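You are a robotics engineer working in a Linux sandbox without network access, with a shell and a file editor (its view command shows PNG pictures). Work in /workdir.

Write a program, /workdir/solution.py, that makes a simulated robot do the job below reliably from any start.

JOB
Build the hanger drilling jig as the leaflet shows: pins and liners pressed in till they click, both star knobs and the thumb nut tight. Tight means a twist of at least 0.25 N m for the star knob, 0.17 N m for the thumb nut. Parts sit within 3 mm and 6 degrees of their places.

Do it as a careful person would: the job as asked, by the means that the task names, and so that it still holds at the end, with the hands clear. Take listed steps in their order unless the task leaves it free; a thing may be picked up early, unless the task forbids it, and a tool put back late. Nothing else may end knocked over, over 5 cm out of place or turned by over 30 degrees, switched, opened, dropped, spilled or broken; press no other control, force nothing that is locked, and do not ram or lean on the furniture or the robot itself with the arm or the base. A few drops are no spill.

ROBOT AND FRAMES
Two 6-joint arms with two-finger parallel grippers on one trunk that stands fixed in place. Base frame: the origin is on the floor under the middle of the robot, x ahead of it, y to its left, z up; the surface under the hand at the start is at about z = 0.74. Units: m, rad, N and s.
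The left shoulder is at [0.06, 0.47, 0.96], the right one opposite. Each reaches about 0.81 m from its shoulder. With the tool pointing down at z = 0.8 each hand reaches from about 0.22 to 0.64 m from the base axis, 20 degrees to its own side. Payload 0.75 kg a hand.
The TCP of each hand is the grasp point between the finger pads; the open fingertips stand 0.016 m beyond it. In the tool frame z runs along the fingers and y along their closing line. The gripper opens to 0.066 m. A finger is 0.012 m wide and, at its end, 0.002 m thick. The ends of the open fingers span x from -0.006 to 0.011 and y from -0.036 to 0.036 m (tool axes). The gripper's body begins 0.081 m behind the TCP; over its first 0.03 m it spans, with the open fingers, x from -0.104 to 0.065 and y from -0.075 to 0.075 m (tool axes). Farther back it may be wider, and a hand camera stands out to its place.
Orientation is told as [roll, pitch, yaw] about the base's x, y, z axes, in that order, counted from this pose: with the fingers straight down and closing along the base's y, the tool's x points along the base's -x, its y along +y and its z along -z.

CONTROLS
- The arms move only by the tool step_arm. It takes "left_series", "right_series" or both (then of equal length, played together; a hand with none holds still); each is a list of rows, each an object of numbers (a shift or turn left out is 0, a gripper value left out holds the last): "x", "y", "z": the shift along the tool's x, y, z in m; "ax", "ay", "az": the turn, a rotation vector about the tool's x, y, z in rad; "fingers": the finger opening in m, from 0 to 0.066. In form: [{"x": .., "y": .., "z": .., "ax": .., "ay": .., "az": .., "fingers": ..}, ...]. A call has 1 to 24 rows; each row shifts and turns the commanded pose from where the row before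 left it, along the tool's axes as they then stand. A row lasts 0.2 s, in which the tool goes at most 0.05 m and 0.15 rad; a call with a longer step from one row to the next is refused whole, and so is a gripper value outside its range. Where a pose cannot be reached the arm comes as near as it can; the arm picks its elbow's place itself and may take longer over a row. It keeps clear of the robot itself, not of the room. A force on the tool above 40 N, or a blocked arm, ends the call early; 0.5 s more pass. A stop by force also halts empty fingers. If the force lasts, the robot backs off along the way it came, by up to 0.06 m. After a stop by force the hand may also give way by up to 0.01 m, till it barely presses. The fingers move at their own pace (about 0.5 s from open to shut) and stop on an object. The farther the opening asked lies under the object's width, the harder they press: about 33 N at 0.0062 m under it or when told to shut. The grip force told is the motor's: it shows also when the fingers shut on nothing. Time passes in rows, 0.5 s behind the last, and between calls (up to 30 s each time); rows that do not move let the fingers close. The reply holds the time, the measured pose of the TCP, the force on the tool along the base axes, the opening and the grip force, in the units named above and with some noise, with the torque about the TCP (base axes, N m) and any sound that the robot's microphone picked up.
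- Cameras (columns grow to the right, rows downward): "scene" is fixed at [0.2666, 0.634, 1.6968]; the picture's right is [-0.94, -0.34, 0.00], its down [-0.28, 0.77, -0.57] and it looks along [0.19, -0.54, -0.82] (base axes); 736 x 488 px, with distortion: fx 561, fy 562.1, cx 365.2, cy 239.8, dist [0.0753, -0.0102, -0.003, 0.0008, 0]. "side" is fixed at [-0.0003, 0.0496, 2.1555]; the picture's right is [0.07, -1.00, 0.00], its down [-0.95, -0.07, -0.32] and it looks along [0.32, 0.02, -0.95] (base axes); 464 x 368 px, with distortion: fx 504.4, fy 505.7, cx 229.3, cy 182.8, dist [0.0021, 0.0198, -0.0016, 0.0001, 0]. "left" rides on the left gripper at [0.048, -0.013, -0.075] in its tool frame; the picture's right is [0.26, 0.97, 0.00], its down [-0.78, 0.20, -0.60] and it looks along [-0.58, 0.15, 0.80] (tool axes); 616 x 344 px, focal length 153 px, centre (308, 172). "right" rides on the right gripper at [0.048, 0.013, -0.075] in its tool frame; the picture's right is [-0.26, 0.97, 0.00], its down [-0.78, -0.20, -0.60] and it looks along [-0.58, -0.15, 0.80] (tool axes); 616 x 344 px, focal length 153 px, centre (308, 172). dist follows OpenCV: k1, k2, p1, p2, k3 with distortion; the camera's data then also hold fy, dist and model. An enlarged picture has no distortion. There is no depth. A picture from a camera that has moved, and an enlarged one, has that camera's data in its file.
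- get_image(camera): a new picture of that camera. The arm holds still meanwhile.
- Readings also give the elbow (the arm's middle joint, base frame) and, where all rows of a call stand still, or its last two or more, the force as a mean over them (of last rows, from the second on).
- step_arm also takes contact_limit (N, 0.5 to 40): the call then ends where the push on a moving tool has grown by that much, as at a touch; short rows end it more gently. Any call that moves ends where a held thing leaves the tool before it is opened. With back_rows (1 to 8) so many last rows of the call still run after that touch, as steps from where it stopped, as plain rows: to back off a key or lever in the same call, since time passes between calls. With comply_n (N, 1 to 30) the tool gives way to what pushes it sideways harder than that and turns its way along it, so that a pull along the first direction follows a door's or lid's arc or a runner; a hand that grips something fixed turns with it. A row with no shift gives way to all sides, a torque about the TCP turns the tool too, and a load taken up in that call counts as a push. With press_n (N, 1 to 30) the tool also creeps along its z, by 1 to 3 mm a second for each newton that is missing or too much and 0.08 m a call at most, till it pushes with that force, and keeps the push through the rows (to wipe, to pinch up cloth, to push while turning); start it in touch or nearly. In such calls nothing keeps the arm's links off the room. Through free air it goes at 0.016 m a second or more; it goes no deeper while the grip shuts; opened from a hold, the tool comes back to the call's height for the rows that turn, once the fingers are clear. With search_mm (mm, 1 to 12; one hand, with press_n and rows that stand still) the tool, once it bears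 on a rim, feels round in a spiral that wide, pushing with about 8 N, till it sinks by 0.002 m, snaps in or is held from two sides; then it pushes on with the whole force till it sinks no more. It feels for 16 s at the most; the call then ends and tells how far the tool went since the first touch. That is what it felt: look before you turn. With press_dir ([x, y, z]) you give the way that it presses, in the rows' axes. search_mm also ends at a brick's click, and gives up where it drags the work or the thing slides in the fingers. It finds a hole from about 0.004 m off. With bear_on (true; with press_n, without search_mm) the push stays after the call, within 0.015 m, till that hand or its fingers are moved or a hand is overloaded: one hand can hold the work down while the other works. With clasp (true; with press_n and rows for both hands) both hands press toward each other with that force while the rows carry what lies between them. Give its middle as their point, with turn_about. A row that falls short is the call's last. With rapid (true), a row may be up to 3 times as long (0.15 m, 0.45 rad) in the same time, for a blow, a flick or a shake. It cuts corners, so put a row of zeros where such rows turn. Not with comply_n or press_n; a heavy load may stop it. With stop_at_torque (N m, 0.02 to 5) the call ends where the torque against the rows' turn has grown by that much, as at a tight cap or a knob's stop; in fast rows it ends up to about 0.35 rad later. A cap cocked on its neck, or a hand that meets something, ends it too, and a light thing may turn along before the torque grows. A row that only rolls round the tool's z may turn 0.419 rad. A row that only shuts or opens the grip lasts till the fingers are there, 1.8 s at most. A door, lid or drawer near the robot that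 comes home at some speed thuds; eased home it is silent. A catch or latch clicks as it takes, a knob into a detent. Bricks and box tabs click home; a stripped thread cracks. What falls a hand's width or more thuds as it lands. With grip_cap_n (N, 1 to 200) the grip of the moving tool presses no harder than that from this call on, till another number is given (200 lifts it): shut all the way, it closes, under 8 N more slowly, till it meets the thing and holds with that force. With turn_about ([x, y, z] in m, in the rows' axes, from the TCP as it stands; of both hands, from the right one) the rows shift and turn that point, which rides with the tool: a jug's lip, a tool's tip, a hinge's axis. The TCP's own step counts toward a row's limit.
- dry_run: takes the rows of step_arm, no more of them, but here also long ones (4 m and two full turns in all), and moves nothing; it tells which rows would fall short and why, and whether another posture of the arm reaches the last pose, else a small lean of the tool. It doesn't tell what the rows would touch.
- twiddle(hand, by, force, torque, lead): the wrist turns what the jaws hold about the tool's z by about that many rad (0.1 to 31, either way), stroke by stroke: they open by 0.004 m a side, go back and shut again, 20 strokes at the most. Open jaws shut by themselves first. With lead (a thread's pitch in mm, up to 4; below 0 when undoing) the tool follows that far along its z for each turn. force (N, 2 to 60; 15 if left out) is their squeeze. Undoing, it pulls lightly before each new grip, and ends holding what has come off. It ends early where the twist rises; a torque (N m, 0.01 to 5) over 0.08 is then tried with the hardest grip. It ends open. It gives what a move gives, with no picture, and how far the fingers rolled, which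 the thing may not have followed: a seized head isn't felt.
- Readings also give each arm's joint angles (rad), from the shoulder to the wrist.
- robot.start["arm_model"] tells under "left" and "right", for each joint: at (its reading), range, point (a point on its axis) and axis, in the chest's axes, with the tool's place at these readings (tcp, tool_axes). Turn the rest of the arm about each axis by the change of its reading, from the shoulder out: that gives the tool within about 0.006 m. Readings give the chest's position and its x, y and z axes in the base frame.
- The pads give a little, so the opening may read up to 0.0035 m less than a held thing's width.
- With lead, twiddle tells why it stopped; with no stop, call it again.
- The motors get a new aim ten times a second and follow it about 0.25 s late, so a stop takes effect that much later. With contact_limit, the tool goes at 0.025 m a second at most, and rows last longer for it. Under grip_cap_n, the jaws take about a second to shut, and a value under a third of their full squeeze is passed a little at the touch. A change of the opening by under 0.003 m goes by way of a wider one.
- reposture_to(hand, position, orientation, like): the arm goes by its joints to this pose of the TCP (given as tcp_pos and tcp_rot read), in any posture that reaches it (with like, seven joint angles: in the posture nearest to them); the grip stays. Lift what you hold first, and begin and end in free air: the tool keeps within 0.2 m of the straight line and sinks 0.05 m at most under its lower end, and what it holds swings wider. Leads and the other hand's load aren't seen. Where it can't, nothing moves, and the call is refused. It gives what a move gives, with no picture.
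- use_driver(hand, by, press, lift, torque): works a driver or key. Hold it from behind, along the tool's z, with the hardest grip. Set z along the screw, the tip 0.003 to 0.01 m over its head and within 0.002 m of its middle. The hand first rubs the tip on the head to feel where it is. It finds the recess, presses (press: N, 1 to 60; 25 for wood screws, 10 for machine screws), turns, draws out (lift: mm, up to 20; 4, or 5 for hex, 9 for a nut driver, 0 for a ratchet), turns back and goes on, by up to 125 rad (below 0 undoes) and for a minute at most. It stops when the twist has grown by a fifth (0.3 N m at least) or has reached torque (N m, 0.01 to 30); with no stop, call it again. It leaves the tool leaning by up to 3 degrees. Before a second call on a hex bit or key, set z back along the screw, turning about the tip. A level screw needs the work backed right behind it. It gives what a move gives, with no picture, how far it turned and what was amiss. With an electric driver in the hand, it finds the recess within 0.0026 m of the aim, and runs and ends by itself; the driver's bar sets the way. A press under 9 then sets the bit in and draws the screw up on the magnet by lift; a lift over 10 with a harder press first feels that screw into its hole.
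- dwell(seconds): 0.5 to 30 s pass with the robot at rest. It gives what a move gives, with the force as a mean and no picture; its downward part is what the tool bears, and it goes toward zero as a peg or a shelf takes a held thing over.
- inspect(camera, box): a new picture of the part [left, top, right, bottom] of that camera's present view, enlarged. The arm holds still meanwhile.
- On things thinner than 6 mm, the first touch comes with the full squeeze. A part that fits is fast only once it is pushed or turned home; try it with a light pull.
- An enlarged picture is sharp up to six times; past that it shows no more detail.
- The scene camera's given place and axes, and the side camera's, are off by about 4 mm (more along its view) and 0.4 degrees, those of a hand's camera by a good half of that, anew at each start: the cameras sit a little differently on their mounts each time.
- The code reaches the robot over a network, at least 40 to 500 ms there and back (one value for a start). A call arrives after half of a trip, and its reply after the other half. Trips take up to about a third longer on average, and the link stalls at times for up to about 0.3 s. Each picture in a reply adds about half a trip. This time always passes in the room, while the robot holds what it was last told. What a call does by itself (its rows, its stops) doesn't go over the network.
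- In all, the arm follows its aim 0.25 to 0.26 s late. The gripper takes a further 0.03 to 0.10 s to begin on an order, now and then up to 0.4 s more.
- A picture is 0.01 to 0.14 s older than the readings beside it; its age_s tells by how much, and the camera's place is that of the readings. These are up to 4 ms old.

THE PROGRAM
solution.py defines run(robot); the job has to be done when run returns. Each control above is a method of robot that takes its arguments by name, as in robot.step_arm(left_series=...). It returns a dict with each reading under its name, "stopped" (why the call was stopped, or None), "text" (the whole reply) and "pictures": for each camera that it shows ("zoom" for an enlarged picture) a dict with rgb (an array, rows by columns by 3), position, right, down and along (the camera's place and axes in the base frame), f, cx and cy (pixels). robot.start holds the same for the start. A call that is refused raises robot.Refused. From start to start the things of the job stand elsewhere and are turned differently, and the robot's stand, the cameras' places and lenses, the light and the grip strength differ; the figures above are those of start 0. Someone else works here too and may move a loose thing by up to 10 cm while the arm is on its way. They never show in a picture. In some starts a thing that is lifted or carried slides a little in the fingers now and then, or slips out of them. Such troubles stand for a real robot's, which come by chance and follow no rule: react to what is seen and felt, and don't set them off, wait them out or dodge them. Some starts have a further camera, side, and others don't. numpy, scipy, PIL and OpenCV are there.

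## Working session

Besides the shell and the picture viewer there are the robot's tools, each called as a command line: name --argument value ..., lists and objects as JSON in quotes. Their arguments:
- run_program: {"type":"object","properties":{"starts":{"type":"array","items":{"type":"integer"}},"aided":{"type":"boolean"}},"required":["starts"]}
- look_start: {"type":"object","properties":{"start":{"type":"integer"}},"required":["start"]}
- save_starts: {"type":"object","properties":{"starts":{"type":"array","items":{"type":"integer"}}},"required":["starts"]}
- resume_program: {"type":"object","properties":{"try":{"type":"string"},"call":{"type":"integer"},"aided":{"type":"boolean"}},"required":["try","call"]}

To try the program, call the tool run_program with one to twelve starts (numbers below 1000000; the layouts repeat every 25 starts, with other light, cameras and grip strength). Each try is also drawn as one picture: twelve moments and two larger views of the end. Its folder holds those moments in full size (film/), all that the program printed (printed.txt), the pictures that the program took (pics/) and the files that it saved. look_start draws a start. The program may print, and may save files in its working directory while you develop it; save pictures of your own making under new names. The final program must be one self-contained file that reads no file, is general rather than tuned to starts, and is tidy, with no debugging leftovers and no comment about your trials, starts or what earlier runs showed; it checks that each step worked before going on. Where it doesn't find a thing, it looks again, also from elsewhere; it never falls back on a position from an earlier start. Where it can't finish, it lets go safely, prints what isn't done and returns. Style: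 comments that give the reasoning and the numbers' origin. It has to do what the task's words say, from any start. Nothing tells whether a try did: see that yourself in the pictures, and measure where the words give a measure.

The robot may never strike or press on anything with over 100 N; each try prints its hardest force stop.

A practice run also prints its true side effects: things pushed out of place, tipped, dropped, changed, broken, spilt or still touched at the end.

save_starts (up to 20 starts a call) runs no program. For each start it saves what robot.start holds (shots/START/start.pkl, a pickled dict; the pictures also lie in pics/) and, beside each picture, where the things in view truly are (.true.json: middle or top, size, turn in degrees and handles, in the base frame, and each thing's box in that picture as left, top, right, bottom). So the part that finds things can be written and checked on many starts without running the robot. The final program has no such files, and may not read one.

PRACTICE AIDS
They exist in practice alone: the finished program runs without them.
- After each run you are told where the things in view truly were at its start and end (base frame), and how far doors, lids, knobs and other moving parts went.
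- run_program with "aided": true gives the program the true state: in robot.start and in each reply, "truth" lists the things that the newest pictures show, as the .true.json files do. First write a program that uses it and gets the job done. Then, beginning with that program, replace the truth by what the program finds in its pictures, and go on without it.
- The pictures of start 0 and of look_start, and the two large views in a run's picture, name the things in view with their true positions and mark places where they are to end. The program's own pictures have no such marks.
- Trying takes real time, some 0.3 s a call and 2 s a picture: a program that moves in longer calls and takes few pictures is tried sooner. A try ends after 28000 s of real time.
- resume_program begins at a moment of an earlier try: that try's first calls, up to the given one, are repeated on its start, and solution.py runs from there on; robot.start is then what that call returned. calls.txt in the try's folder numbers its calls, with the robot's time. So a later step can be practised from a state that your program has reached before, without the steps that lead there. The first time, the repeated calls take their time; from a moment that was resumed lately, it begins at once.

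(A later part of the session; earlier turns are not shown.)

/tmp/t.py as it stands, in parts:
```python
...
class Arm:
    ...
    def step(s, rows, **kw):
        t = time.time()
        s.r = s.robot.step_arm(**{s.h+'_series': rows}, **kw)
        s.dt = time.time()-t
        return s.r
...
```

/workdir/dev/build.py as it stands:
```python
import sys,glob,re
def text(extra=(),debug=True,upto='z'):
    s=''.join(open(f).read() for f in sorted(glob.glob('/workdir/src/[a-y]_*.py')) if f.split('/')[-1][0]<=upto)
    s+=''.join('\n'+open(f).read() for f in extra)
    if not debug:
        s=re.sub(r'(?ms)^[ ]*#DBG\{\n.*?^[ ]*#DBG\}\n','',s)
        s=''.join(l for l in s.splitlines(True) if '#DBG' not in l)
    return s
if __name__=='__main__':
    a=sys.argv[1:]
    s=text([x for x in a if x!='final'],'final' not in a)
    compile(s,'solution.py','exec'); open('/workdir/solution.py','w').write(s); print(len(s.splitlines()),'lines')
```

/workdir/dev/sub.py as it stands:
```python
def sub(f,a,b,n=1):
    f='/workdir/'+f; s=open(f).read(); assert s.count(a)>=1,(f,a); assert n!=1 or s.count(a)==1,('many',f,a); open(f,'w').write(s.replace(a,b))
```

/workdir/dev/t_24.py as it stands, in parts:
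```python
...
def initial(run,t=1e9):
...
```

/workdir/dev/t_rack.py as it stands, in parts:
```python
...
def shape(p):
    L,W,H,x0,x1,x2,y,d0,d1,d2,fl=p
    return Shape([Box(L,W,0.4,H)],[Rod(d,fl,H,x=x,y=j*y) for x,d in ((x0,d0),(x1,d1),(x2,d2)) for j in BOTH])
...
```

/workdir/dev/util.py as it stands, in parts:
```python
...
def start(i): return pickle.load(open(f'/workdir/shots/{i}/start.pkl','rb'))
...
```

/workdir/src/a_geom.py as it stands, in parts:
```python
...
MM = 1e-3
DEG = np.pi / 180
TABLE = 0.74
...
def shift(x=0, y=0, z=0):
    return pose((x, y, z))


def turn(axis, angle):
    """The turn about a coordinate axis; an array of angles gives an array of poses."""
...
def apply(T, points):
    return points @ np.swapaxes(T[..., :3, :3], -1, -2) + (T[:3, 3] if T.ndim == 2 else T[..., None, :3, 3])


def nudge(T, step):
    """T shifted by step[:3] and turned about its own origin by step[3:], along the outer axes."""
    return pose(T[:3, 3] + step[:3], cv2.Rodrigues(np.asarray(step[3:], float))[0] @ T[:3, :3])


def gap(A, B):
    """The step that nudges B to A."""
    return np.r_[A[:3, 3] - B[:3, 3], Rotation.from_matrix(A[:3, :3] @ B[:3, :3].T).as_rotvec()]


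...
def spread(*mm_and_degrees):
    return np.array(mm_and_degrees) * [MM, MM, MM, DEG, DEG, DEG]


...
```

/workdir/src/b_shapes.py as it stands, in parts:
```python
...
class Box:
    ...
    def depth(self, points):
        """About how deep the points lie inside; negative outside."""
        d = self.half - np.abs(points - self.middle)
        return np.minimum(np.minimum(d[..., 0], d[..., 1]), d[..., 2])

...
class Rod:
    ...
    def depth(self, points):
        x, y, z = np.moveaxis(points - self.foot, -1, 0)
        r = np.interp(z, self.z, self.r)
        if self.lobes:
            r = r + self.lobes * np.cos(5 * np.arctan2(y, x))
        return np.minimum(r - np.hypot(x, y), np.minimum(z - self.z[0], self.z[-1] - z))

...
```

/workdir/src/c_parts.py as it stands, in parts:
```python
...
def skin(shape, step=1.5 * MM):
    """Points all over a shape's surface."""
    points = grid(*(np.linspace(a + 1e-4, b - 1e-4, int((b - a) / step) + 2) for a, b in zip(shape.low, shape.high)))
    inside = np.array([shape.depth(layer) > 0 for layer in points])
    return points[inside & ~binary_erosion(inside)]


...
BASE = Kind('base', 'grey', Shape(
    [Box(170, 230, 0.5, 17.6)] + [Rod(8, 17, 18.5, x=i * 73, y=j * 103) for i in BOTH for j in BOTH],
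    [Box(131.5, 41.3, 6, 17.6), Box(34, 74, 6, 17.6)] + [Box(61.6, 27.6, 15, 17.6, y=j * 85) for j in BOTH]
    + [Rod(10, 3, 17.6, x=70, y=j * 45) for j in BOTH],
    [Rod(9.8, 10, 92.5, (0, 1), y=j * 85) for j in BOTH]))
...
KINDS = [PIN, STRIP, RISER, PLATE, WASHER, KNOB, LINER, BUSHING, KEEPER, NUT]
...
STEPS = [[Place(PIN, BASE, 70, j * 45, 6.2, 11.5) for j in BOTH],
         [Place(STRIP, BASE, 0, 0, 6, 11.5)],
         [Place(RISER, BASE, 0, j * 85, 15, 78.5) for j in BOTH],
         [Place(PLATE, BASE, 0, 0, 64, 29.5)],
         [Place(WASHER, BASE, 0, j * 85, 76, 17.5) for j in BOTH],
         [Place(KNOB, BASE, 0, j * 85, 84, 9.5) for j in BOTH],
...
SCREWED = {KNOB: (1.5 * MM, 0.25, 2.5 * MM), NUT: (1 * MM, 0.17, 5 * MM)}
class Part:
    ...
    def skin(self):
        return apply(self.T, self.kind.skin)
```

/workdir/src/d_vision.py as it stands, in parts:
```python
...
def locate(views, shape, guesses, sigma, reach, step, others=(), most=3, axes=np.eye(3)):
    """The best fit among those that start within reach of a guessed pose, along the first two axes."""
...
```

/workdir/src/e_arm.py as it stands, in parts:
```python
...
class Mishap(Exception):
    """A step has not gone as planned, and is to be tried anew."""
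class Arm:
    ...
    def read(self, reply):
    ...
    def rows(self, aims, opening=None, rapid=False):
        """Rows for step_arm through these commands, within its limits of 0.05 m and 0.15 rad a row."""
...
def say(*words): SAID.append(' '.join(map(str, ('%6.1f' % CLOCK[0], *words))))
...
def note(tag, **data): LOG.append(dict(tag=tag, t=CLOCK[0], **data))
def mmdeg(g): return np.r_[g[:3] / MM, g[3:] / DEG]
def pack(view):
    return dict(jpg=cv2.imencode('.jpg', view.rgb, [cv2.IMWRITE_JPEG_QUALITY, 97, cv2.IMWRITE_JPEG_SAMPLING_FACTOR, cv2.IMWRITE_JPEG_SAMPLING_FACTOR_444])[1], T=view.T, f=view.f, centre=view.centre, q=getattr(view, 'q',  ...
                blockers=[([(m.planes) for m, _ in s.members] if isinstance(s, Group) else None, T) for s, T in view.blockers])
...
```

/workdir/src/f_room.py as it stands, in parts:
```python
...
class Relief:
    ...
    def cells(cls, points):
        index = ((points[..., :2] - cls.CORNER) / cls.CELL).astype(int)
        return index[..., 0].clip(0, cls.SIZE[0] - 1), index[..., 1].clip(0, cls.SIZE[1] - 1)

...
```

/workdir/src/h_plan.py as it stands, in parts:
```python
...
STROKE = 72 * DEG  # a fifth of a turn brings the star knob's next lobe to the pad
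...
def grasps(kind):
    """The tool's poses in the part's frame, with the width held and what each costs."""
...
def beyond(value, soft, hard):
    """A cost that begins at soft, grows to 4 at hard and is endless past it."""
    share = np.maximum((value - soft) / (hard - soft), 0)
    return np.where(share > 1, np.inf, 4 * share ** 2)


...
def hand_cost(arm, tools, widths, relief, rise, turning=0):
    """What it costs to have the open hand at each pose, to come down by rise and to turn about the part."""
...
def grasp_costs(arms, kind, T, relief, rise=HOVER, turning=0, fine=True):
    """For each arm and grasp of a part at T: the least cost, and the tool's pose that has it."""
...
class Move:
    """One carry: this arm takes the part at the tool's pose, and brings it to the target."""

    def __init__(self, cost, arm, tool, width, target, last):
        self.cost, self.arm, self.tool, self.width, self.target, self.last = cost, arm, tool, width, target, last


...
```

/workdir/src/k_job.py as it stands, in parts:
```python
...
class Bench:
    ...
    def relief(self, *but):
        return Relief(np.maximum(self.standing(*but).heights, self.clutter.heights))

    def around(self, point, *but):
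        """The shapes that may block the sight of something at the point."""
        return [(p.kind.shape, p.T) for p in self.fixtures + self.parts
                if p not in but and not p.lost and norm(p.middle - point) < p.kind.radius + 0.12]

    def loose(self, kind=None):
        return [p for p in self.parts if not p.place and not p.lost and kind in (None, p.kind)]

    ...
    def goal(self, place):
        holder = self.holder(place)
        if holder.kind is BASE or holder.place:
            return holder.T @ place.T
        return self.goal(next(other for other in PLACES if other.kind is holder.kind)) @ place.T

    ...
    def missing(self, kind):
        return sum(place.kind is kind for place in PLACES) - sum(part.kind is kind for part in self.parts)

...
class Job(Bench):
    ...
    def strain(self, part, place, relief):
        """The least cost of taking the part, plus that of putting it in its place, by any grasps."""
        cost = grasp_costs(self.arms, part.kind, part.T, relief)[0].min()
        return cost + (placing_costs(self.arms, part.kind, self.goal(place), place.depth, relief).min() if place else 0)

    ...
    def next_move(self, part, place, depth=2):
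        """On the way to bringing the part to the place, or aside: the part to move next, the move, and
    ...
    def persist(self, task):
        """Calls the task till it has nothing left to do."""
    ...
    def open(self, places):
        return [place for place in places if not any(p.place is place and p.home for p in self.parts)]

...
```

```bash
cd /workdir; sed -n 1921,2200p solution.py
```

```text
        twins = np.vstack([kind.fine_twins @ nudge(np.eye(4), np.r_[0, 0, 0, arm.held[Y, :3] * slant * DEG]) for slant in slants])

        def costs():
            # It does no harm if the fingertips land a little before the part does.
            tools = shift(z=3 * MM) @ target @ twins @ inv(arm.held)
            return (hand_cost(arm, tools, np.full(len(tools), arm.opening), relief, height, turning)
                    + np.repeat(np.abs(slants) / 2, len(kind.fine_twins)))

        cost = costs()
        for bearable in (3, 8, np.inf):
            if not np.isfinite(cost.min()):
                break
            best = cost.argmin()
            travel(arm, arm.joints(arm.tool(target @ twins[best], height)), relief)
            view = self.look_at_held(arm)
            cost = costs()
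            if cost[best] < cost.min() + bearable:
                return twins[best], view
        raise Mishap(f'the {kind.name} sits badly in the fingers')

    def let_go(self, arm, width=0, back=0):
        """Takes the push off, opens the fingers, draws them back from under any collar and rises clear."""
        opening, start = min(max(arm.opening, width) + 1.5 * MM + SLACK, FULL_OPENING), arm.hand @ shift(z=-back)
        way = between(arm.hand, start, 6 * MM) if back else []
        way += between(start, arm.eased(clear_over(start, bulk(arm, opening), self.relief(), 35 * MM - back)), 15 * MM)
        arm.play(arm.rows([arm.aim(arm.q, 0 * arm.q)] * 2) + [{'fingers': float(opening)}] + arm.rows(arm.aims(way, arm.q)))

    def lay_down(self, arm, target):
        part, topples = arm.part, arm.part.kind.topples(target)
        target = target @ self.bring(arm, target, 10 * MM)[0]
        arm.glide(arm.tool(target, -MM), 5 * MM)
        part.T, arm.part = shift(*arm.off(target)[:2]) @ target, None
        self.let_go(arm, back=22 * MM)
        if topples:
            part.lost = True
            self.find()

    def get_rid(self, arm):
        """Lays the held part down wherever the hand can."""
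        kind, relief = arm.part.kind, self.relief()
        stops = free_poses(kind, kind.rests, relief, self.spots(relief))
        stops = (stops[:, None] @ kind.twins).reshape(-1, 4, 4)
        # If it has slid far up the fingers, it has to be let go a little over the table.
        for height in np.array([1.5, 5, 10, 20]) * MM:
            cost = hand_cost(arm, shift(z=height) @ stops @ inv(arm.held), np.full(len(stops), arm.opening), relief, HOVER)
            if np.isfinite(cost).any():
                break
        else:
            raise Stuck(f'no room was found to lay the {kind.name} down')
        target = stops[(cost + 4 * (stops[:, 2, 2] < 0.9) + 2 * self.dice.random(len(cost))).argmin()]
        travel(arm, arm.joints(arm.tool(target, height + 15 * MM)), relief)
        arm.lower(arm.tool(target, height - 2.5 * MM))
        arm.part.T, arm.part.lost, arm.part = target, True, None
        self.let_go(arm, back=22 * MM)

    # -- installing

    def install(self, arm, place):
        part, kind, misses = arm.part, place.kind, []
        for each in self.arms:
            each.clicked = False
        for attempt in range(6):
            # A pin also enters aslant, which gives the hand 2.5 mm more reach or room.
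            twin, view = self.bring(arm, shift(z=kind.proud) @ self.goal(place), place.depth + 8 * MM - kind.proud,
                                    STROKE * (kind in SCREWED), (0, -4, 4) if kind is PIN else (0,))
            goal = self.sight_goal(view, place, part, arm.hand_at(view.q) @ arm.held) @ twin
            tool = arm.tool(goal)
            if kind in SCREWED:
                room = turning_room(arm, kind, tool, goal[:3, 3], self.relief())
                if start_thread(arm, goal, place.depth, room):
                    break
            elif enter(arm, goal, place.depth, misses) and drive_home(arm, goal, place.depth, 1 + attempt / 10):
                break
            arm.glide(arm.eased(shift(z=place.depth + 8 * MM - arm.off(goal)[2]) @ arm.hand), 8 * MM)
        else:
            raise Mishap(f'the {kind.name} would not go in')
        part.T, part.place, arm.part = self.goal(place), place, None
        if kind in SCREWED:
            self.tighten(arm, part, tool, goal[:3, 3], place.depth, room)
        else:
            self.let_go(arm)
            self.check(arm, part, kind not in PRESSED or arm.clicked)

    def tighten(self, arm, part, tool, point, rise, room):
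        try:
            tight = run_down(arm, part.kind, tool, point, rise, room)
        finally:
            self.let_go(arm, part.kind.grips[0][1] * MM)
        self.check(arm, part, tight)

    def finish(self, part):
        """Presses or screws home a part that stands in its place."""
        kind, relief = part.kind, self.relief(part)
        if kind in PRESSED:
            costs, tools = tamping_costs(self.arms, part, relief)
        else:
            costs, tools = grasp_costs(self.arms, kind, self.goal(part.place), relief, HOVER, STROKE)
        best = np.unravel_index((costs + self.handicap(costs.shape[1], part.tamped)).argmin(), costs.shape)
        if not np.isfinite(costs[best]):
            raise Stuck(f'no way was found to get at the {kind.name}')
        tool, arm, top = tools[best], self.arms[best[0]], part.top
        self.use(arm)
        travel(arm, arm.joints(arm.eased(shift(z=HOVER) @ tool)), self.relief())
        off = self.look_at_placed(arm, part)
        if kind in PRESSED:
            tamp(arm, kind, shift(*(part.top - top)) @ tool)
            part.tamped += 1
            # One that bears the whole push again and again without a click is home already, if it looks so.
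            self.check(arm, part, any(each.clicked for each in self.arms) or part.tamped > 2)
        else:
            point, rise = (shift(*off[:2]) @ self.goal(part.place))[:3, 3], np.clip(off[2], 0, part.place.depth)
            tool = about(shift(*off[:2]) @ tool, point, wrap(off[5], STROKE / 2) * (kind is KNOB))
            self.close_in(arm, shift(z=rise) @ tool, kind.grips[0][1] * MM + 13 * MM)
            self.tighten(arm, part, tool, point, rise, turning_room(arm, kind, tool, point, relief))

    def look_at_placed(self, arm, part):
        """Looks where the part has come to rest; gives its offset from its place."""
        kind, place = part.kind, part.place
        view = arm.look(part.middle, max(kind.radius + 10 * MM, 50 * MM))
        T = self.sight_goal(view, place, part, part.T)
        starts = [shift(z=height * MM) @ T @ turn(Z, a * DEG) for height in (0, 2.6, 5.5, 9)
                  for a in (range(0, 72, 12) if kind is KNOB else [0])]
        if kind in PRESSED:  # it has play enough to lean by 3 degrees
            starts += [shift(z=height * MM) @ T @ turn(Z, a * DEG) @ turn(Y, 3 * DEG) for height in (0, 5.5) for a in range(0, 360, 60)]
        fit = locate([view], kind.shape, starts, spread(0.5, 0.5, 2, 1, 1, 5 if kind is KNOB else 1), 0, MM,
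                     self.around(part.middle, part), most=12 if kind in PRESSED else 6)
        if fit.score < 0.3:
            part.place, part.lost = None, True
            raise Mishap(f'the {kind.name} is not seen in its place')
        part.T = fit.T
        return gap(fit.T, T)

    def check(self, arm, part, fast):
        """The part is home if it is fast, as far as that was felt or heard, and is seen to be down."""
        kind, off = part.kind, self.look_at_placed(arm, part)
        part.home = fast and seated(kind, off)
        if part.home:
            # The plate has some play on its studs, and the later parts go by the plate.
            part.T = nudge(self.goal(part.place), off * [1, 1, 0, 0, 0, 1] * (kind is PLATE))
        elif kind not in (*PRESSED, *SCREWED):
            part.place = None
            raise Mishap(f'the {kind.name} is not down in its place')

    # -- the order of work

    def strain(self, part, place, relief):
        """The least cost of taking the part, plus that of putting it in its place, by any grasps."""
        cost = grasp_costs(self.arms, part.kind, part.T, relief)[0].min()
        return cost + (placing_costs(self.arms, part.kind, self.goal(place), place.depth, relief).min() if place else 0)

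    def in_the_way(self, part, place):
        """A loose part that lies on this one, or on the base once that is to be covered, or that hems the hand in."""
        under = Relief()
        under.add(part.skin)
        if place and place.kind in LARGE:
            under.add(self.holder(place).skin)
        ends = [part.middle, self.goal(place)[:3, 3]] if place else [part.middle]
        others = sorted((p for p in self.loose() if p is not part), key=lambda p: min(norm(p.middle - end) for end in ends))
        for other in others:
            if under.heights[under.cells(other.middle)] > TABLE and other.skin[:, 2].min() > TABLE + 2 * MM + (part.skin[:, 2].min() - TABLE):
                return other
        strain = self.strain(part, place, self.relief(part))
        if strain > CARRY and self.strain(part, place, self.relief(part, *others[:5])) < strain - CARRY:
            return min(others[:5], key=lambda other: self.strain(part, place, self.relief(part, other)))

    def next_move(self, part, place, depth=2):
        """On the way to bringing the part to the place, or aside: the part to move next, the move, and
        the place if that move brings it there."""
        if depth and (other := self.in_the_way(part, place)):
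            if found := self.next_move(other, place if other.kind is part.kind else None, depth - 1):
                return found
        relief, handicap = self.relief(part), self.handicap(len(grasps(part.kind)[0]))
        move = plan(self.arms, part, place and (self.goal(place), place.depth), relief, self.spots(relief), handicap)
        return move and (part, move, place if move.last else None)

    def carry(self, part, move, place):
        try:
            if not self.pick(part, move):
                return
            if place:
                self.install(move.arm, place)
            else:
                self.lay_down(move.arm, move.target)
        except Mishap:
            part.lost = not part.place and move.arm.part is not part
            raise

    def make_way(self):
        """Lays a part aside that the jig would wall in before its turn has come; tells whether there was one."""
        built = self.relief(*self.parts)
        for step in STEPS:
            for part in self.loose(step[0].kind):
                later = self.strain(part, None, built)
                if later > 8 and later > self.strain(part, None, self.relief(*self.parts)) + 3 and (found := self.next_move(part, None)):
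                    self.carry(*found)
                    return True
            for place in step:
                built.add(apply(self.goal(place), place.kind.skin))
        return False

    def work(self):
        """Does the next thing that the step needs; tells whether there was any."""
        places = self.open(self.step)
        for part in self.parts:
            if part.place and not part.home:
                self.finish(part)
                return True
        if not places:
            return False
        parts = sorted(self.loose(places[0].kind), key=lambda p: p.middle[1])
        # Of two, the left one goes to the left place.
        for k in (-1, 0)[:len(places)]:
            if found := self.next_move(parts[k], places[k]):
                self.carry(*found)
                return True
        raise Stuck(f'no way was found to bring the {places[0].kind.name} to its place')

    def rise(self, arm):
        if not arm.part:
            arm.grip(min(arm.opening + 4 * MM, FULL_OPENING))
        arm.glide(arm.eased(clear_over(arm.hand, bulk(arm), self.relief(), 15 * MM * (arm.hand[2, 3] < 0.88))))

    def recover(self):
        """Leaves the hand empty and clear of things, and finds what has gone astray."""
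        self.rise(self.out)
        if self.out.part:
            self.get_rid(self.out)
        self.find()

    def persist(self, task):
        """Calls the task till it has nothing left to do."""
        self.mishaps, troubled = 0, False
        for _ in range(MOST_TRIES):
            try:
                if troubled:
                    self.recover()
                troubled = False
                if not task():
                    return
            except Mishap as mishap:
                print(f'Trying again: {mishap}.')
                troubled, self.mishaps = True, self.mishaps + 1
                if self.mishaps > MOST_MISHAPS:
                    break
        raise Stuck('too many tries')

    def build(self):
        self.persist(self.make_way)
        for self.step in STEPS:
            self.persist(self.work)

    def open(self, places):
        return [place for place in places if not any(p.place is place and p.home for p in self.parts)]

    def wind_up(self):
        """Takes the hand that is out clear of the work, without anything in it."""
        arm = self.out
        for _ in range(3 if arm else 0):
            try:
                self.rise(arm)
                if arm.part:
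                    self.get_rid(arm)
                return travel(arm, parked(arm), self.relief())
            except (Mishap, Stuck) as trouble:
                print(f'While clearing away: {trouble}.')


def run(robot):
    job = Job(robot)
    try:
        job.set_up()
        job.build()
    except (Mishap, Stuck) as trouble:
        print(f'Giving up: {trouble}.')
    job.wind_up()
    undone = [place.kind.name for place in job.open(PLACES)]
    print('Not done: ' + ', '.join(undone) + '.' if undone else 'The jig is built.')
```

```bash
cd /workdir; cat dev/t_24.py; echo ------; cat dev/t_plan.py; echo ------; cat dev/replay.py; echo -----; ls runs/043_start21 | head; head -c 1500 runs/043_start21/calls.txt; nproc; free -g
```

```text
from replay import *
def initial(run,t=1e9):
    L,S,overview,tones_=opening(run)
    r=types.SimpleNamespace(start=start(0)); r.start.setdefault('stopped',None); r.start.setdefault('text','')
    job=Job(r)
    for arm,s in zip(job.arms,S): arm.errors=s['errors']
    base=Part(BASE,S[0]['base']); job.fixtures.append(base); job.explained.add(base.skin); job.overview=overview
    for e in L:
        if e['tag']=='pick': break
        if e['tag']=='admit':
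            p=Part(ALL[e['kind']],e['T'])
            (job.parts if p.kind in KINDS else job.fixtures).append(p); job.explained.add(p.skin)
    job.clutter=overview.clutter(job.explained)
    return job
if __name__=='__main__':
    job=initial('043_start24')
    k=job.loose(KEEPER)[0]; print(k.middle*1e3,gap(k.T,np.eye(4))[3:]/DEG, job.fixtures[0].T[:3,3]*1e3)
    def rep(tag):
        rel=job.relief(k)
        for nm,rl in (('all',rel),('noclutter',job.standing(k)),('bare',Relief())):
            c,t=grasp_costs(job.arms,KEEPER,k.T,rl); print(tag,nm,c.min(1),np.isfinite(c).sum(1))
        pl=STEPS[8][0]; c=placing_costs(job.arms,KEEPER,job.goal(pl),pl.depth,rel); print('  placing',c.min(1),np.isfinite(c).sum(1))
        m=job.next_move(k,pl); print('  move',m and (m[1].cost,m[1].target[:3,3],m[2]), 'spots',len(job.spots(rel)))
    rep('start')
    for st in STEPS[:8]:
        for pl,p in zip(st,job.loose(st[0].kind)): p.T,p.place,p.home=job.goal(pl),pl,True
    rep('built')
    rel=job.relief(k)
    for x in np.arange(.56,.70,.01): print(round(x,2),np.rint((rel.heights[rel.cells(np.array([[x,y,0] for y in np.arange(.06,.2,.01)]))]-TABLE)*1e3))
------
from off import *
def walk(k,verbose=False):
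    job,d=bench(k); out=[]; t0=time.time()
    def carry(part,m,place):
        job.out=m.arm
        if verbose or not place or m.cost>18: out.append('%s%s:%s%.0f'%(part.kind.name.split()[-1],'' if place else '>' if m.target[2,2]>.9 else '~',m.arm.name[0],m.cost))
        if place: part.T,part.place,part.home=job.goal(place),place,True
        else: part.T=m.target
    job.carry=carry
    job.persist(job.make_way); out.append('|')
    for job.step in STEPS:
        try: job.persist(job.work)
        except Stuck as e:
            out.append('STUCK(%s %s)'%(job.step[0].kind.name,[np.rint(p.middle*1e3) for p in job.loose(job.step[0].kind)]))
            for place in job.open(job.step):
                part=job.loose(place.kind)[0]; part.T,part.place,part.home=job.goal(place),place,True
    import resource
    print(k,'base',np.rint(d['base'][:2,3]*1e3),round(time.time()-t0),'s',resource.getrusage(0).ru_maxrss//1000,' '.join(out),flush=True)
if __name__=='__main__':
    for k in map(int,sys.argv[1:]): walk(k)
------
from off import *
ALL={k.name:k for k in KINDS+[RACK]}
_cache={}
def opening(run):
    if run not in _cache:
        _cache.clear()
        L=pickle.load(open('/workdir/runs/%s/log.pkl'%run,'rb'))
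        S=[e for e in L if e['tag']=='survey']; V=[]; tones_=[]
        for s in S:
            far=[unpack(d) for d in s['views']]; tones_.append(table_tone(far))
            V+=[paint(v,tones_[-1]) for v in [unpack(d) for d in s['cal']]+far]
        _cache[run]=L,S,Volume(V),tones_
    return _cache[run]
def truth_at(L,t):
    """latest truth of each thing, by the lists that show all of a kind"""
    best={}
    for e in L:
        if e['t']>t: break
        if e['tag']=='truth':
            for n in {x['name'] for x in e['things']}:
                xs=[x for x in e['things'] if x['name']==n]
                if n in NAMES and len(xs)>=len(best.get(n,[])): best[n]=xs
    return best
def scene(run,t):
    """the job just before the first local search after t; and that search's log entries"""
    L,S,overview,tones_=opening(run)
    r=types.SimpleNamespace(start=start(0)); r.start.setdefault('stopped',None); r.start.setdefault('text','')
    job=Job(r)
    for arm,s,tone in zip(job.arms,S,tones_): arm.errors,arm.tone=s['errors'],tone
    base=Part(BASE,S[0]['base']); job.fixtures.append(base); job.explained.add(base.skin); job.overview=overview
    last=None; arm=None
    for i,e in enumerate(L):
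        if e['tag']=='travel': arm=e['arm']
        if e['tag'] in('local','resurvey','identify'): e['arm']=arm
    for i,e in enumerate(L):
        tag=e['tag']
        if tag=='admit':
            p=Part(ALL[e['kind']],e['T']); (job.parts if p.kind in KINDS else job.fixtures).append(p); job.explained.add(p.skin)
        if tag=='pick':
            last=min((p for p in job.parts if p.kind.name==e['kind'] and not p.place),key=lambda p:norm(p.T[:3,3]-e['was'][:3,3])); last.T=e['was'] if norm(e['T'][:3,3]-e['was'][:3,3])>.005 else e['T']
        if tag=='held': last.T=shift(z=TABLE-apply(e['T'],last.kind.shape.points)[:,2].min())@e['T']
        if tag=='check':
            pl=min((pl for pl in PLACES if pl.kind.name==e['kind']),key=lambda pl:norm(job.goal(pl)[:3,3]-e['T'][:3,3]))
            p=next((p for p in job.parts if p.place is pl),last); p.T,p.place,p.home=e['T'],pl,True
        if tag=='local':
            job.parts.remove(last)
            if e['t']>=t: break
    job.clutter=overview.clutter(job.explained)
    kind=ALL[e['kind']]
    for k in KINDS:
        for _ in range(job.missing(k)-(k is kind)): job.parts.append(Part(k,shift(0.9,-0.7,TABLE)))
    later=[]
    for x in L[i:]:
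        if x['tag'] in('pick','dropped') or x['tag']=='local' and later: break
        if x['tag'] in('local','resurvey','identify'): later.append(x)
    tr=truth_at(L,later[-1]['t']+1)
    first=truth_at(L,[x for x in L if x['tag']=='pick'][0]['t']-3)
    adm=[Part(ALL[x['kind']],x['T']) for x in L if x['tag']=='admit'][:17]
    offs=[min((p.middle-np.array(x['centre']) for p in adm if p.kind is NAMES[n]),key=norm) for n in first for x in first[n]]
    job.off=np.median(offs,0)*[1,1,0]; job.truth=tr; job.sought=kind; job.where=e['T']
    return job,later
def views_of(job,e):
    arm=job.arms[e['arm']=='right']; V=[unpack(d) for d in e['views']]
    if e['tag']!='resurvey': return [paint(v,arm.tone) for v in V]
    return [paint(v,job.arms[int(v.T[1,3]<0)].tone if k<20 else arm.tone) for k,v in enumerate(V)]
def true_of(job):
    """true entry of the sought part: the one of its kind that no known part explains"""
    xs=[x for n in job.truth if NAMES[n] is job.sought for x in job.truth[n]]
    x=max(xs,key=lambda x:min([norm(p.middle-job.off-x['centre']) for p in job.parts if p.kind is job.sought]+[9]))
    return np.array(x['centre'])+job.off,x['tilt']
def crop(v,point,r,size=200):
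    uv=v.pixel(point); k=size/2/(r*v.f/norm(point-v.T[:3,3]))
    return cv2.warpAffine(v.rgb,np.array([[k,0,size/2-k*uv[0]],[0,k,size/2-k*uv[1]]]),(size,size),flags=cv2.INTER_CUBIC)
HARD=[('038_start263',791),('038_start263',1152),('038_start263',2002),('038_start263',2126),('038_start266',1145),('038_start266',1287),('038_start265',1254),('038_start268',606)]
-----
calls.txt
film
film.png
log.pkl
pics
printed.txt
say.txt
solution.py
1 2.4 s reposture_to
2 4.4 s reposture_to
3 4.6 s inspect
4 8.4 s reposture_to
5 9.5 s dwell
6 9.7 s inspect
7 12.9 s reposture_to
8 14.1 s dwell
9 14.2 s inspect
10 17.7 s reposture_to
11 18.8 s dwell
12 18.9 s inspect
13 22.1 s reposture_to
14 23.2 s dwell
15 23.4 s inspect
16 25.7 s reposture_to
17 26.8 s dwell
18 26.9 s inspect
19 29.3 s reposture_to
20 30.4 s dwell
21 30.6 s inspect
22 32.4 s reposture_to
23 33.6 s dwell
24 33.7 s inspect
25 36.2 s reposture_to
26 37.3 s dwell
27 37.4 s inspect
28 39.6 s reposture_to
29 40.7 s dwell
30 40.9 s inspect
31 41.1 s inspect
32 42.3 s reposture_to
33 43.4 s dwell
34 43.6 s inspect
35 43.8 s inspect
36 45.2 s reposture_to
37 46.4 s dwell
38 46.5 s inspect
39 46.9 s inspect
40 48.6 s reposture_to
41 49.8 s dwell
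42 49.9 s inspect
43 50.1 s inspect
44 51.5 s reposture_to
45 52.6 s dwell
46 52.7 s inspect
47 52.9 s inspect
48 56.2 s reposture_to
49 58.5 s reposture_to
50 59.6 s dwell
51 59.8 s inspect
52 62.9 s reposture_to
53 64.0 s dwell
54 64.1 s inspect
55 67.6 s reposture_to
56 68.7 s dwell
57 68.8 s inspect
58 71.5 s reposture_to
59 72.6 s dwell
60 72.7 s inspect
61 74.9 s reposture_to
62 76.0 s dwell
63 76.2 s inspect
64 78.5 s reposture_to
65 79.6 s dwell
66 79.8 s inspect
67 81.5 s reposture_to
68 82.6 s dwell
69 82.7 s inspect
70 84.9 s reposture_to
71 86.1 s dwell
72 86.2 s inspect
73 88.3 s reposture_to
74 89.4 s dwell
75 89.5 s inspect
76 89.8 s inspect
77 91.0 s reposture_to
78 92.1 s dwell
79 92.3 s inspect
80 92.5 s2
               total        used        free      shared  buff/cache   available
Mem:               3           0           3           0           0           3
Swap:              0           0           0
```

```bash
cd /workdir; grep -n -B1 -A3 "def sight_base" src/g_setup.py | head -5; sed -n '/def sight_base/,/^def find_base/p' src/g_setup.py; grep -n "DBG" src/*.py | wc -l; sed -n '/^def run/,$p' src/k_job.py; awk 'length>130' solution.py | wc -l; awk '{print length}' solution.py | sort -n | tail -5
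```

```text
25-
26:def sight_base(robot, camera, most):
27-    """The best fit of the base in a fixed camera's picture, turned from square by that many degrees at most."""
28-    size = np.array(robot.start['pictures'][camera]['rgb'].shape[1::-1])
29-    whole = enlarge(robot, camera, size, np.array([0 * size, size]))
def sight_base(robot, camera, most):
    """The best fit of the base in a fixed camera's picture, turned from square by that many degrees at most."""
    size = np.array(robot.start['pictures'][camera]['rgb'].shape[1::-1])
    whole = enlarge(robot, camera, size, np.array([0 * size, size]))
    guesses = [shift(0.5, 0, TABLE) @ turn(Z, yaw * DEG) for yaw in range(-most, most + 1, 5)]
    fit = locate([whole], BASE.shape, guesses, spread(20, 20, 2, 0.3, 0.3, 3), 0.35, 5 * MM)
    note('base', view=pack(whole), T=fit.T)  #DBG
    say('base', camera, mmdeg(gap(fit.T, np.eye(4))), fit.score)  #DBG
    return fit


def find_base(robot, arms):
54
def run(robot):
    job = Job(robot)
    try:
        job.set_up()
        job.build()
    except (Mishap, Stuck) as trouble:
        print(f'Giving up: {trouble}.')
    job.wind_up()
    undone = [place.kind.name for place in job.open(PLACES)]
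    print('Not done: ' + ', '.join(undone) + '.' if undone else 'The jig is built.')
8
135
136
137
138
142
```

```bash
cd /workdir/dev; cat > t_walk.py <<'E'
from t_24 import *
def walk(run):
    job=initial(run); out=[]; t0=time.time()
    print(run,[(k.name,job.missing(k)) for k in KINDS if job.missing(k)])
    def carry(part,m,place):
        job.out=m.arm
        out.append('%s%s:%s%.0f'%(part.kind.name.split()[-1],'' if place else '>' if m.target[2,2]>.9 else '~',m.arm.name[0],m.cost))
        if place: part.T,part.place,part.home=job.goal(place),place,True
        else: part.T=m.target
    job.carry=carry
    job.persist(job.make_way); out.append('|')
    for job.step in STEPS:
        try: job.persist(job.work)
        except Stuck as e:
            out.append('STUCK(%s %s)'%(job.step[0].kind.name,[np.rint(p.middle*1e3) for p in job.loose(job.step[0].kind)]))
            for place in job.open(job.step):
                part=job.loose(place.kind)[0]; part.T,part.place,part.home=job.goal(place),place,True
    print(round(time.time()-t0),'s',' '.join(out),flush=True)
for r in sys.argv[1:]: walk(r)
E
OMP_NUM_THREADS=1 timeout 280 python3 t_walk.py 044_start20 & OMP_NUM_THREADS=1 timeout 280 python3 t_walk.py 043_start24; wait
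```

```text
043_start24 []
59 s | pin:r12 pin:r7 strip:r11 riser:l4 riser:r6 plate:l5 washer:l3 washer:r3 knob>:r13 knob:l3 knob:r2 liner:r7 liner:r1 bushing:r3 bushing:r3 bar>:l47 bar:r5 nut:r2
044_start20 []
93 s | pin~:l26 pin:l11 pin>:r25 pin:l8 strip:l8 riser:l0 riser:l10 plate:l1 washer:l0 washer:l5 knob:l2 knob:r9 liner>:r16 liner:l6 liner:r8 bushing~:r22 bushing:l5 bushing:r6 bar:l3 nut:l6
```

```bash
cd /workdir; awk 'length>128 {print FILENAME": "FNR": "$0}' src/*.py | grep -v DBG; grep -n "test pushes\|Found with dry_run\|Measured in free\|scores over\|score 0.55" src/*.py
```

```text
src/e_arm.py: 292:     lines = [l for l in arm.text.splitlines() if not l.startswith(('left_', 'right_', 'chest', 'time_s', 'left joints', 'right joints', 'stops so far', 'stopped in'))]
src/e_arm.py: 297:     return dict(jpg=cv2.imencode('.jpg', view.rgb, [cv2.IMWRITE_JPEG_QUALITY, 97, cv2.IMWRITE_JPEG_SAMPLING_FACTOR, cv2.IMWRITE_JPEG_SAMPLING_FACTOR_444])[1], T=view.T, f=view.f, centre=view.centre, q=getattr(view, 'q', None),
src/e_arm.py: 300:     v = View(dict(rgb=cv2.imdecode(d['jpg'], 1), f=d['f'], cx=d['centre'][0] + .5, cy=d['centre'][1] + .5, position=d['T'][:3, 3], right=d['T'][:3, 0], down=d['T'][:3, 1], along=d['T'][:3, 2]))
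src/e_arm.py: 309: def dump(): pickle.dump(LOG, open('log.pkl', 'wb')); open('say.txt', 'w').write('\n'.join(SAID) + '\n'); print('sim', round(CLOCK[0]), 'real', round(time.time() - BEGAN))
src/h_plan.py: 40:     return (beyond(-body, -0.11, -0.092) + beyond(bend, 0.65, 0.25) + beyond(q[..., 2], 2.3, 2.62) + beyond(np.abs(q[..., 4]), 0.45, 0.15)
src/h_plan.py: 88:     costs, _ = grasp_costs(arms, kind, shift(z=kind.proud) @ goal, relief, depth + 8 * MM - kind.proud, STROKE * (kind in SCREWED))
src/i_fit.py: 124:     return np.array([hand_cost(arm, shift(z=-4 * MM) @ tools, widths, relief, 30 * MM) for arm in arms]), np.array([tools] * len(arms))
src/j_find.py: 209:     return any((b.kind.shape.depth(apply(inv(b.T) @ a.T, a.kind.core)) > 0).mean() > 0.12 for a, b in ((part, other), (other, part)))
src/k_job.py: 250:         fit = locate([view], kind.shape, [part.T], spread(5, 5, 0.4, 0.15, 0.15, 5), 12 * MM, 2 * MM, self.around(part.middle, part))
src/k_job.py: 312:         twins = np.vstack([kind.fine_twins @ nudge(np.eye(4), np.r_[0, 0, 0, arm.held[Y, :3] * slant * DEG]) for slant in slants])
src/k_job.py: 438:             starts += [shift(z=height * MM) @ T @ turn(Z, a * DEG) @ turn(Y, 3 * DEG) for height in (0, 5.5) for a in range(0, 360, 60)]
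src/k_job.py: 477:             if under.heights[under.cells(other.middle)] > TABLE and other.skin[:, 2].min() > TABLE + 2 * MM + (part.skin[:, 2].min() - TABLE):
src/k_job.py: 512:                 if later > 8 and later > self.strain(part, None, self.relief(*self.parts)) + 3 and (found := self.next_move(part, None)):
src/e_arm.py:9:STIFFNESS = np.array([43, 265, 227, 10, 37, 10])  # N m a radian, from the forces read in test pushes
src/e_arm.py:159:        Measured in free air: each joint comes to rest sag below its command, and friction stops it
src/g_setup.py:42:    # In plain view the base scores over 0.7; other things score up to 0.5.
src/h_plan.py:38:    # Found with dry_run: the robot keeps its hand 0.085 m off a box that ends at x = 0.1 and z = 0.78.
src/k_job.py:137:        # Seen so, true parts score 0.55 and more, and anything else 0.45 at the most.
src/k_job.py:142:        scores over sure is taken without a close look; a liner and the thumb nut are too alike for that."""
```

```bash
cd /workdir; cp -r src src_bak6; cat > /tmp/ed.py <<'E'
import sys; sys.path.insert(0,'/workdir/dev')
from sub import sub
sub('src/e_arm.py',"# N m a radian, from the forces read in test pushes","# N m a radian, measured by pushing on the table")
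sub('src/h_plan.py',"# Found with dry_run: the robot keeps its hand","# As dry_run tells, the robot keeps its hand")
sub('src/h_plan.py',"""    return (beyond(-body, -0.11, -0.092) + beyond(bend, 0.65, 0.25) + beyond(q[..., 2], 2.3, 2.62) + beyond(np.abs(q[..., 4]), 0.45, 0.15)
            + beyond(q[..., 4], 0, -0.6) + 2 * (q[..., 4] < 0) + beyond(q[..., 4], 1.8, 2.1) + beyond(q[..., 1], 0.97, 1.22)
            + 4 * (q[..., 1] > 1.2) + beyond(np.abs(q[..., 3]), 1.3, 2.4) + beyond(np.abs(q[..., 5]), 1.7, 2.85))
""","""    _, lift, elbow, roll, pitch, twist = np.moveaxis(q, -1, 0)
    return (beyond(-body, -0.11, -0.092) + beyond(bend, 0.65, 0.25) + beyond(elbow, 2.3, 2.62)
            + beyond(lift, 0.97, 1.22) + 4 * (lift > 1.2)
            + beyond(np.abs(pitch), 0.45, 0.15) + beyond(pitch, 0, -0.6) + 2 * (pitch < 0) + beyond(pitch, 1.8, 2.1)
            + beyond(np.abs(roll), 1.3, 2.4) + beyond(np.abs(twist), 1.7, 2.85))
""")
sub('src/h_plan.py',"""    costs, _ = grasp_costs(arms, kind, shift(z=kind.proud) @ goal, relief, depth + 8 * MM - kind.proud, STROKE * (kind in SCREWED))
""","""    rise, turning = depth + 8 * MM - kind.proud, STROKE * (kind in SCREWED)
    costs, _ = grasp_costs(arms, kind, shift(z=kind.proud) @ goal, relief, rise, turning)
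""")
sub('src/i_fit.py',"""    return np.array([hand_cost(arm, shift(z=-4 * MM) @ tools, widths, relief, 30 * MM) for arm in arms]), np.array([tools] * len(arms))
""","""    costs = [hand_cost(arm, shift(z=-4 * MM) @ tools, widths, relief, 30 * MM) for arm in arms]
    return np.array(costs), np.array([tools] * len(arms))
""")
sub('src/j_find.py',"""    return any((b.kind.shape.depth(apply(inv(b.T) @ a.T, a.kind.core)) > 0).mean() > 0.12 for a, b in ((part, other), (other, part)))
""","""    return any((b.kind.shape.depth(apply(inv(b.T) @ a.T, a.kind.core)) > 0).mean() > 0.12
               for a, b in ((part, other), (other, part)))
""")
sub('src/k_job.py',"""spread(5, 5, 0.4, 0.15, 0.15, 5), 12 * MM, 2 * MM, self.around(part.middle, part))
""","""spread(5, 5, 0.4, 0.15, 0.15, 5), 12 * MM, 2 * MM,
                     self.around(part.middle, part))
""")
sub('src/k_job.py',"""        twins = np.vstack([kind.fine_twins @ nudge(np.eye(4), np.r_[0, 0, 0, arm.held[Y, :3] * slant * DEG]) for slant in slants])
""","""        twins = np.vstack([kind.fine_twins @ nudge(np.eye(4), np.r_[0, 0, 0, arm.held[Y, :3] * slant * DEG])
                           for slant in slants])
""")
sub('src/k_job.py',"""@ turn(Y, 3 * DEG) for height in (0, 5.5) for a in range(0, 360, 60)]
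""","""@ turn(Y, 3 * DEG)
                       for height in (0, 5.5) for a in range(0, 360, 60)]
""")
sub('src/k_job.py',"""            if under.heights[under.cells(other.middle)] > TABLE and other.skin[:, 2].min() > TABLE + 2 * MM + (part.skin[:, 2].min() - TABLE):
""","""            if under.heights[under.cells(other.middle)] > TABLE and other.skin[:, 2].min() > part.skin[:, 2].min() + 2 * MM:
""")
sub('src/k_job.py',"""                if later > 8 and later > self.strain(part, None, self.relief(*self.parts)) + 3 and (found := self.next_move(part, None)):
""","""                walled_in = later > 8 and later > self.strain(part, None, self.relief(*self.parts)) + 3
                if walled_in and (found := self.next_move(part, None)):
""")
sub('src/g_setup.py',"""    fit = locate([whole], BASE.shape, guesses, spread(20, 20, 2, 0.3, 0.3, 3), 0.35, 5 * MM)
    note('base', view=pack(whole), T=fit.T)  #DBG
    say('base', camera, mmdeg(gap(fit.T, np.eye(4))), fit.score)  #DBG
    return fit
""","""    return locate([whole], BASE.shape, guesses, spread(20, 20, 2, 0.3, 0.3, 3), 0.35, 5 * MM)
""")
E
python3 /tmp/ed.py; sed -n '/def play/,/def aims/p' src/e_arm.py; sed -n '/def persist/,$p' src/k_job.py
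```

```text
    def play(self, rows, **options):
        for k in range(0, len(rows), 24):
            self.read(self.robot.step_arm(**{self.name + '_series': rows[k:k + 24]}, **options))
            tell(self)  #DBG
            if self.stopped or 'out of reach' in self.text:
                self.command = None
                break
        self.check('contact_limit' in options or 'stop_at_torque' in options)

    def aims(self, poses, was, push=(0, 0, 0)):
    def persist(self, task):
        """Calls the task till it has nothing left to do."""
        self.mishaps, troubled = 0, False
        for _ in range(MOST_TRIES):
            try:
                if troubled:
                    self.recover()
                troubled = False
                if not task():
                    return
            except Mishap as mishap:
                print(f'Trying again: {mishap}.')
                say('MISHAP', mishap)  #DBG
                troubled, self.mishaps = True, self.mishaps + 1
                if self.mishaps > MOST_MISHAPS:
                    break
        raise Stuck('too many tries')

    def build(self):
        self.persist(self.make_way)
        for self.step in STEPS:
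            self.persist(self.work)

    def open(self, places):
        return [place for place in places if not any(p.place is place and p.home for p in self.parts)]

    def wind_up(self):
        """Takes the hand that is out clear of the work, without anything in it."""
        arm = self.out
        for _ in range(3 if arm else 0):
            try:
                self.rise(arm)
                if arm.part:
                    self.get_rid(arm)
                return travel(arm, parked(arm), self.relief())
            except (Mishap, Stuck) as trouble:
                print(f'While clearing away: {trouble}.')


def run(robot):
    job = Job(robot)
    try:
        job.set_up()
        job.build()
    except (Mishap, Stuck) as trouble:
        print(f'Giving up: {trouble}.')
    job.wind_up()
    undone = [place.kind.name for place in job.open(PLACES)]
    print('Not done: ' + ', '.join(undone) + '.' if undone else 'The jig is built.')
```

```bash
cd /workdir; cat > /tmp/ed.py <<'E'
import sys; sys.path.insert(0,'/workdir/dev')
from sub import sub
sub('src/k_job.py',"""    except (Mishap, Stuck) as trouble:
        print(f'Giving up: {trouble}.')
""","""    except Exception as trouble:  # whatever it is, the hand has to let go and leave
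        print(f'Giving up: {trouble}.')
""")
sub('src/e_arm.py',"""            self.read(self.robot.step_arm(**{self.name + '_series': rows[k:k + 24]}, **options))
""","""            try:
                self.read(self.robot.step_arm(**{self.name + '_series': rows[k:k + 24]}, **options))
            except self.robot.Refused as refusal:
                self.command = None
                raise Mishap(f'the {self.name} arm refused a move ({refusal})') from refusal
""")
E
python3 /tmp/ed.py; python3 dev/build.py final; cat > dev/lint.py <<'E'
import ast,builtins,symtable,re,collections
src=open('/workdir/solution.py').read(); tree=ast.parse(src)
top=symtable.symtable(src,'s','exec'); defined={s.get_name() for s in top.get_symbols() if s.is_assigned() or s.is_imported() or s.is_namespace()}
used=collections.Counter(n.id for n in ast.walk(tree) if isinstance(n,ast.Name) and isinstance(n.ctx,ast.Load))
attrs=collections.Counter(n.attr for n in ast.walk(tree) if isinstance(n,ast.Attribute) and isinstance(n.ctx,ast.Load))
print('unused globals',[d for d in defined if not used[d]])
def walk(t):
    for s in t.get_symbols():
        n=s.get_name()
        if s.is_global() and s.is_referenced() and n not in defined and not hasattr(builtins,n): print('undefined',n,t.get_name())
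        if t.get_type()=='function' and s.is_local() and not s.is_referenced() and n not in('_','self') and not n.startswith('.'):
            def free(u): return any(n in [x.get_name() for x in c.get_symbols() if x.is_free()] or free(c) for c in u.get_children())
            if not free(t): print('unused local',n,t.get_name())
    for c in t.get_children(): walk(c)
walk(top)
for c in ast.walk(tree):
    if isinstance(c,ast.ClassDef):
        for f in c.body:
            if isinstance(f,ast.FunctionDef) and not f.name.startswith('__') and not attrs[f.name]: print('unused method',c.name,f.name)
print('stored never read',{n.attr for n in ast.walk(tree) if isinstance(n,ast.Attribute) and isinstance(n.ctx,ast.Store) and not attrs[n.attr]})
print('blank runs',[src[:m.start()].count('\n') for m in re.finditer(r'\n{4,}',src)])
E
python3 dev/lint.py; cd dev; OMP_NUM_THREADS=1 timeout 280 python3 t_walk.py 043_start24
```

```text
2209 lines
unused globals ['run']
unused local eye limbs
unused local heights limbs
unused local eye edges
unused local eye edges
unused local opening finger_shapes
unused local side finger_shapes
unused local y0 finger_shapes
unused local y1 finger_shapes
unused local z finger_shapes
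unused local tilts __init__
unused local mm off_centre
undefined self top
unused local shape __init__
unused local others __init__
unused local points pair
unused local opening pair
unused local raised travel
unused local relief survey
unused local aside survey
unused local mirror survey
unused local distance look_round
unused local past look_round
unused local yaw look_round
unused local rank grasps
unused local sideways hand_cost
unused local rests free_poses
unused local goal rub
unused local height rub
unused local yaw rub
unused local relief tamping_costs
unused local widths tamping_costs
unused local points table_tone
unused local camera __init__
unused local low roots
unused local high roots
unused local near roots
unused local tops clutter
unused local span busiest
unused local point around
unused local but around
unused local kind loose
unused local foot identify
unused local sigma identify
unused local volume search
unused local standing search
unused local views displaced
unused local pads look_at_held
stored never read {'cost', 'force'}
blank runs []
043_start24 []
46 s | pin:r12 pin:r7 strip:r11 riser:l4 riser:r6 plate:l5 washer:l3 washer:r3 knob>:r13 knob:l3 knob:r2 liner:r7 liner:r1 bushing:r3 bushing:r3 bar>:l47 bar:r5 nut:r2
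```

```bash
cd /workdir; grep -n "\.cost\|\.force\|Move(" src/*.py | cut -c1-220
```

```text
src/e_arm.py:76:        self.force, self.torque = np.array(own['contact_force']), np.array(own['ft_torque'])
src/e_arm.py:186:        note('swing', arm=self.name, was=was, want=q, aim=aim, got=self.q, force=self.force, torque=self.torque)  #DBG
src/e_arm.py:317:    say('   ', tag, mmdeg(arm.off(goal)), 'F', arm.force, 'M', arm.torque * 10, 'w %.1f' % (arm.opening / MM))
src/h_plan.py:108:        self.cost, self.arm, self.tool, self.width, self.target, self.last = cost, arm, tool, width, target, last
src/h_plan.py:134:        return Move(total[k, a, g], arms[a], tools[a, g], grasps(kind)[1][g], targets[k], k == 0)
src/i_fit.py:82:            say('    F%d' % force, mmdeg(gap(arm.hand, tool)), 'F', arm.force, 'M', arm.torque * 10)  #DBG
src/i_fit.py:208:        say('    back', mmdeg(gap(arm.hand, about(grip, point, begin))), 'F', arm.force, 'M', arm.torque * 10, 'w %.1f' % (arm.opening / MM), 'trim %.1f' % (trim / MM))  #DBG
src/i_fit.py:213:        say('    fore', mmdeg(gap(arm.hand, about(grip, point, gap(arm.hand, tool)[5]))), 'F', arm.force, 'M', arm.torque * 10, 'w %.1f' % (arm.opening / MM), 'turned %d rise %.1f' % ((begin - gap(arm.ha
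src/k_job.py:497:        say('MOVE', part.kind.name, move.arm.name, 'cost %.1f' % move.cost, '' if place else np.rint(move.target[:3, 3] * 1e3))  #DBG
```

```bash
cd /workdir; cat > /tmp/ed.py <<'E'
import sys; sys.path.insert(0,'/workdir/dev')
from sub import sub
sub('src/e_arm.py',"""        self.force, self.torque = np.array(own['contact_force']), np.array(own['ft_torque'])
""","""        self.torque = np.array(own['ft_torque'])
        self.force = np.array(own['contact_force'])  #DBG
""")
sub('src/h_plan.py',"""    def __init__(self, cost, arm, tool, width, target, last):
        self.cost, self.arm, self.tool, self.width, self.target, self.last = cost, arm, tool, width, target, last
""","""    def __init__(self, arm, tool, width, target, last):
        self.arm, self.tool, self.width, self.target, self.last = arm, tool, width, target, last
        self.cost = Move.cost  #DBG
""")
sub('src/h_plan.py',"""        return Move(total[k, a, g], arms[a], tools[a, g], grasps(kind)[1][g], targets[k], k == 0)
""","""        Move.cost = total[k, a, g]  #DBG
        return Move(arms[a], tools[a, g], grasps(kind)[1][g], targets[k], k == 0)
""")
E
python3 /tmp/ed.py; python3 dev/build.py final; python3 dev/lint.py | grep -v "unused local"; python3 -c "
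import solution; print('ok')"; rm -rf __pycache__; cp solution.py /workdir/dev/final_v1.py
```

```text
2209 lines
unused globals ['run']
undefined self top
stored never read set()
blank runs []
ok
```

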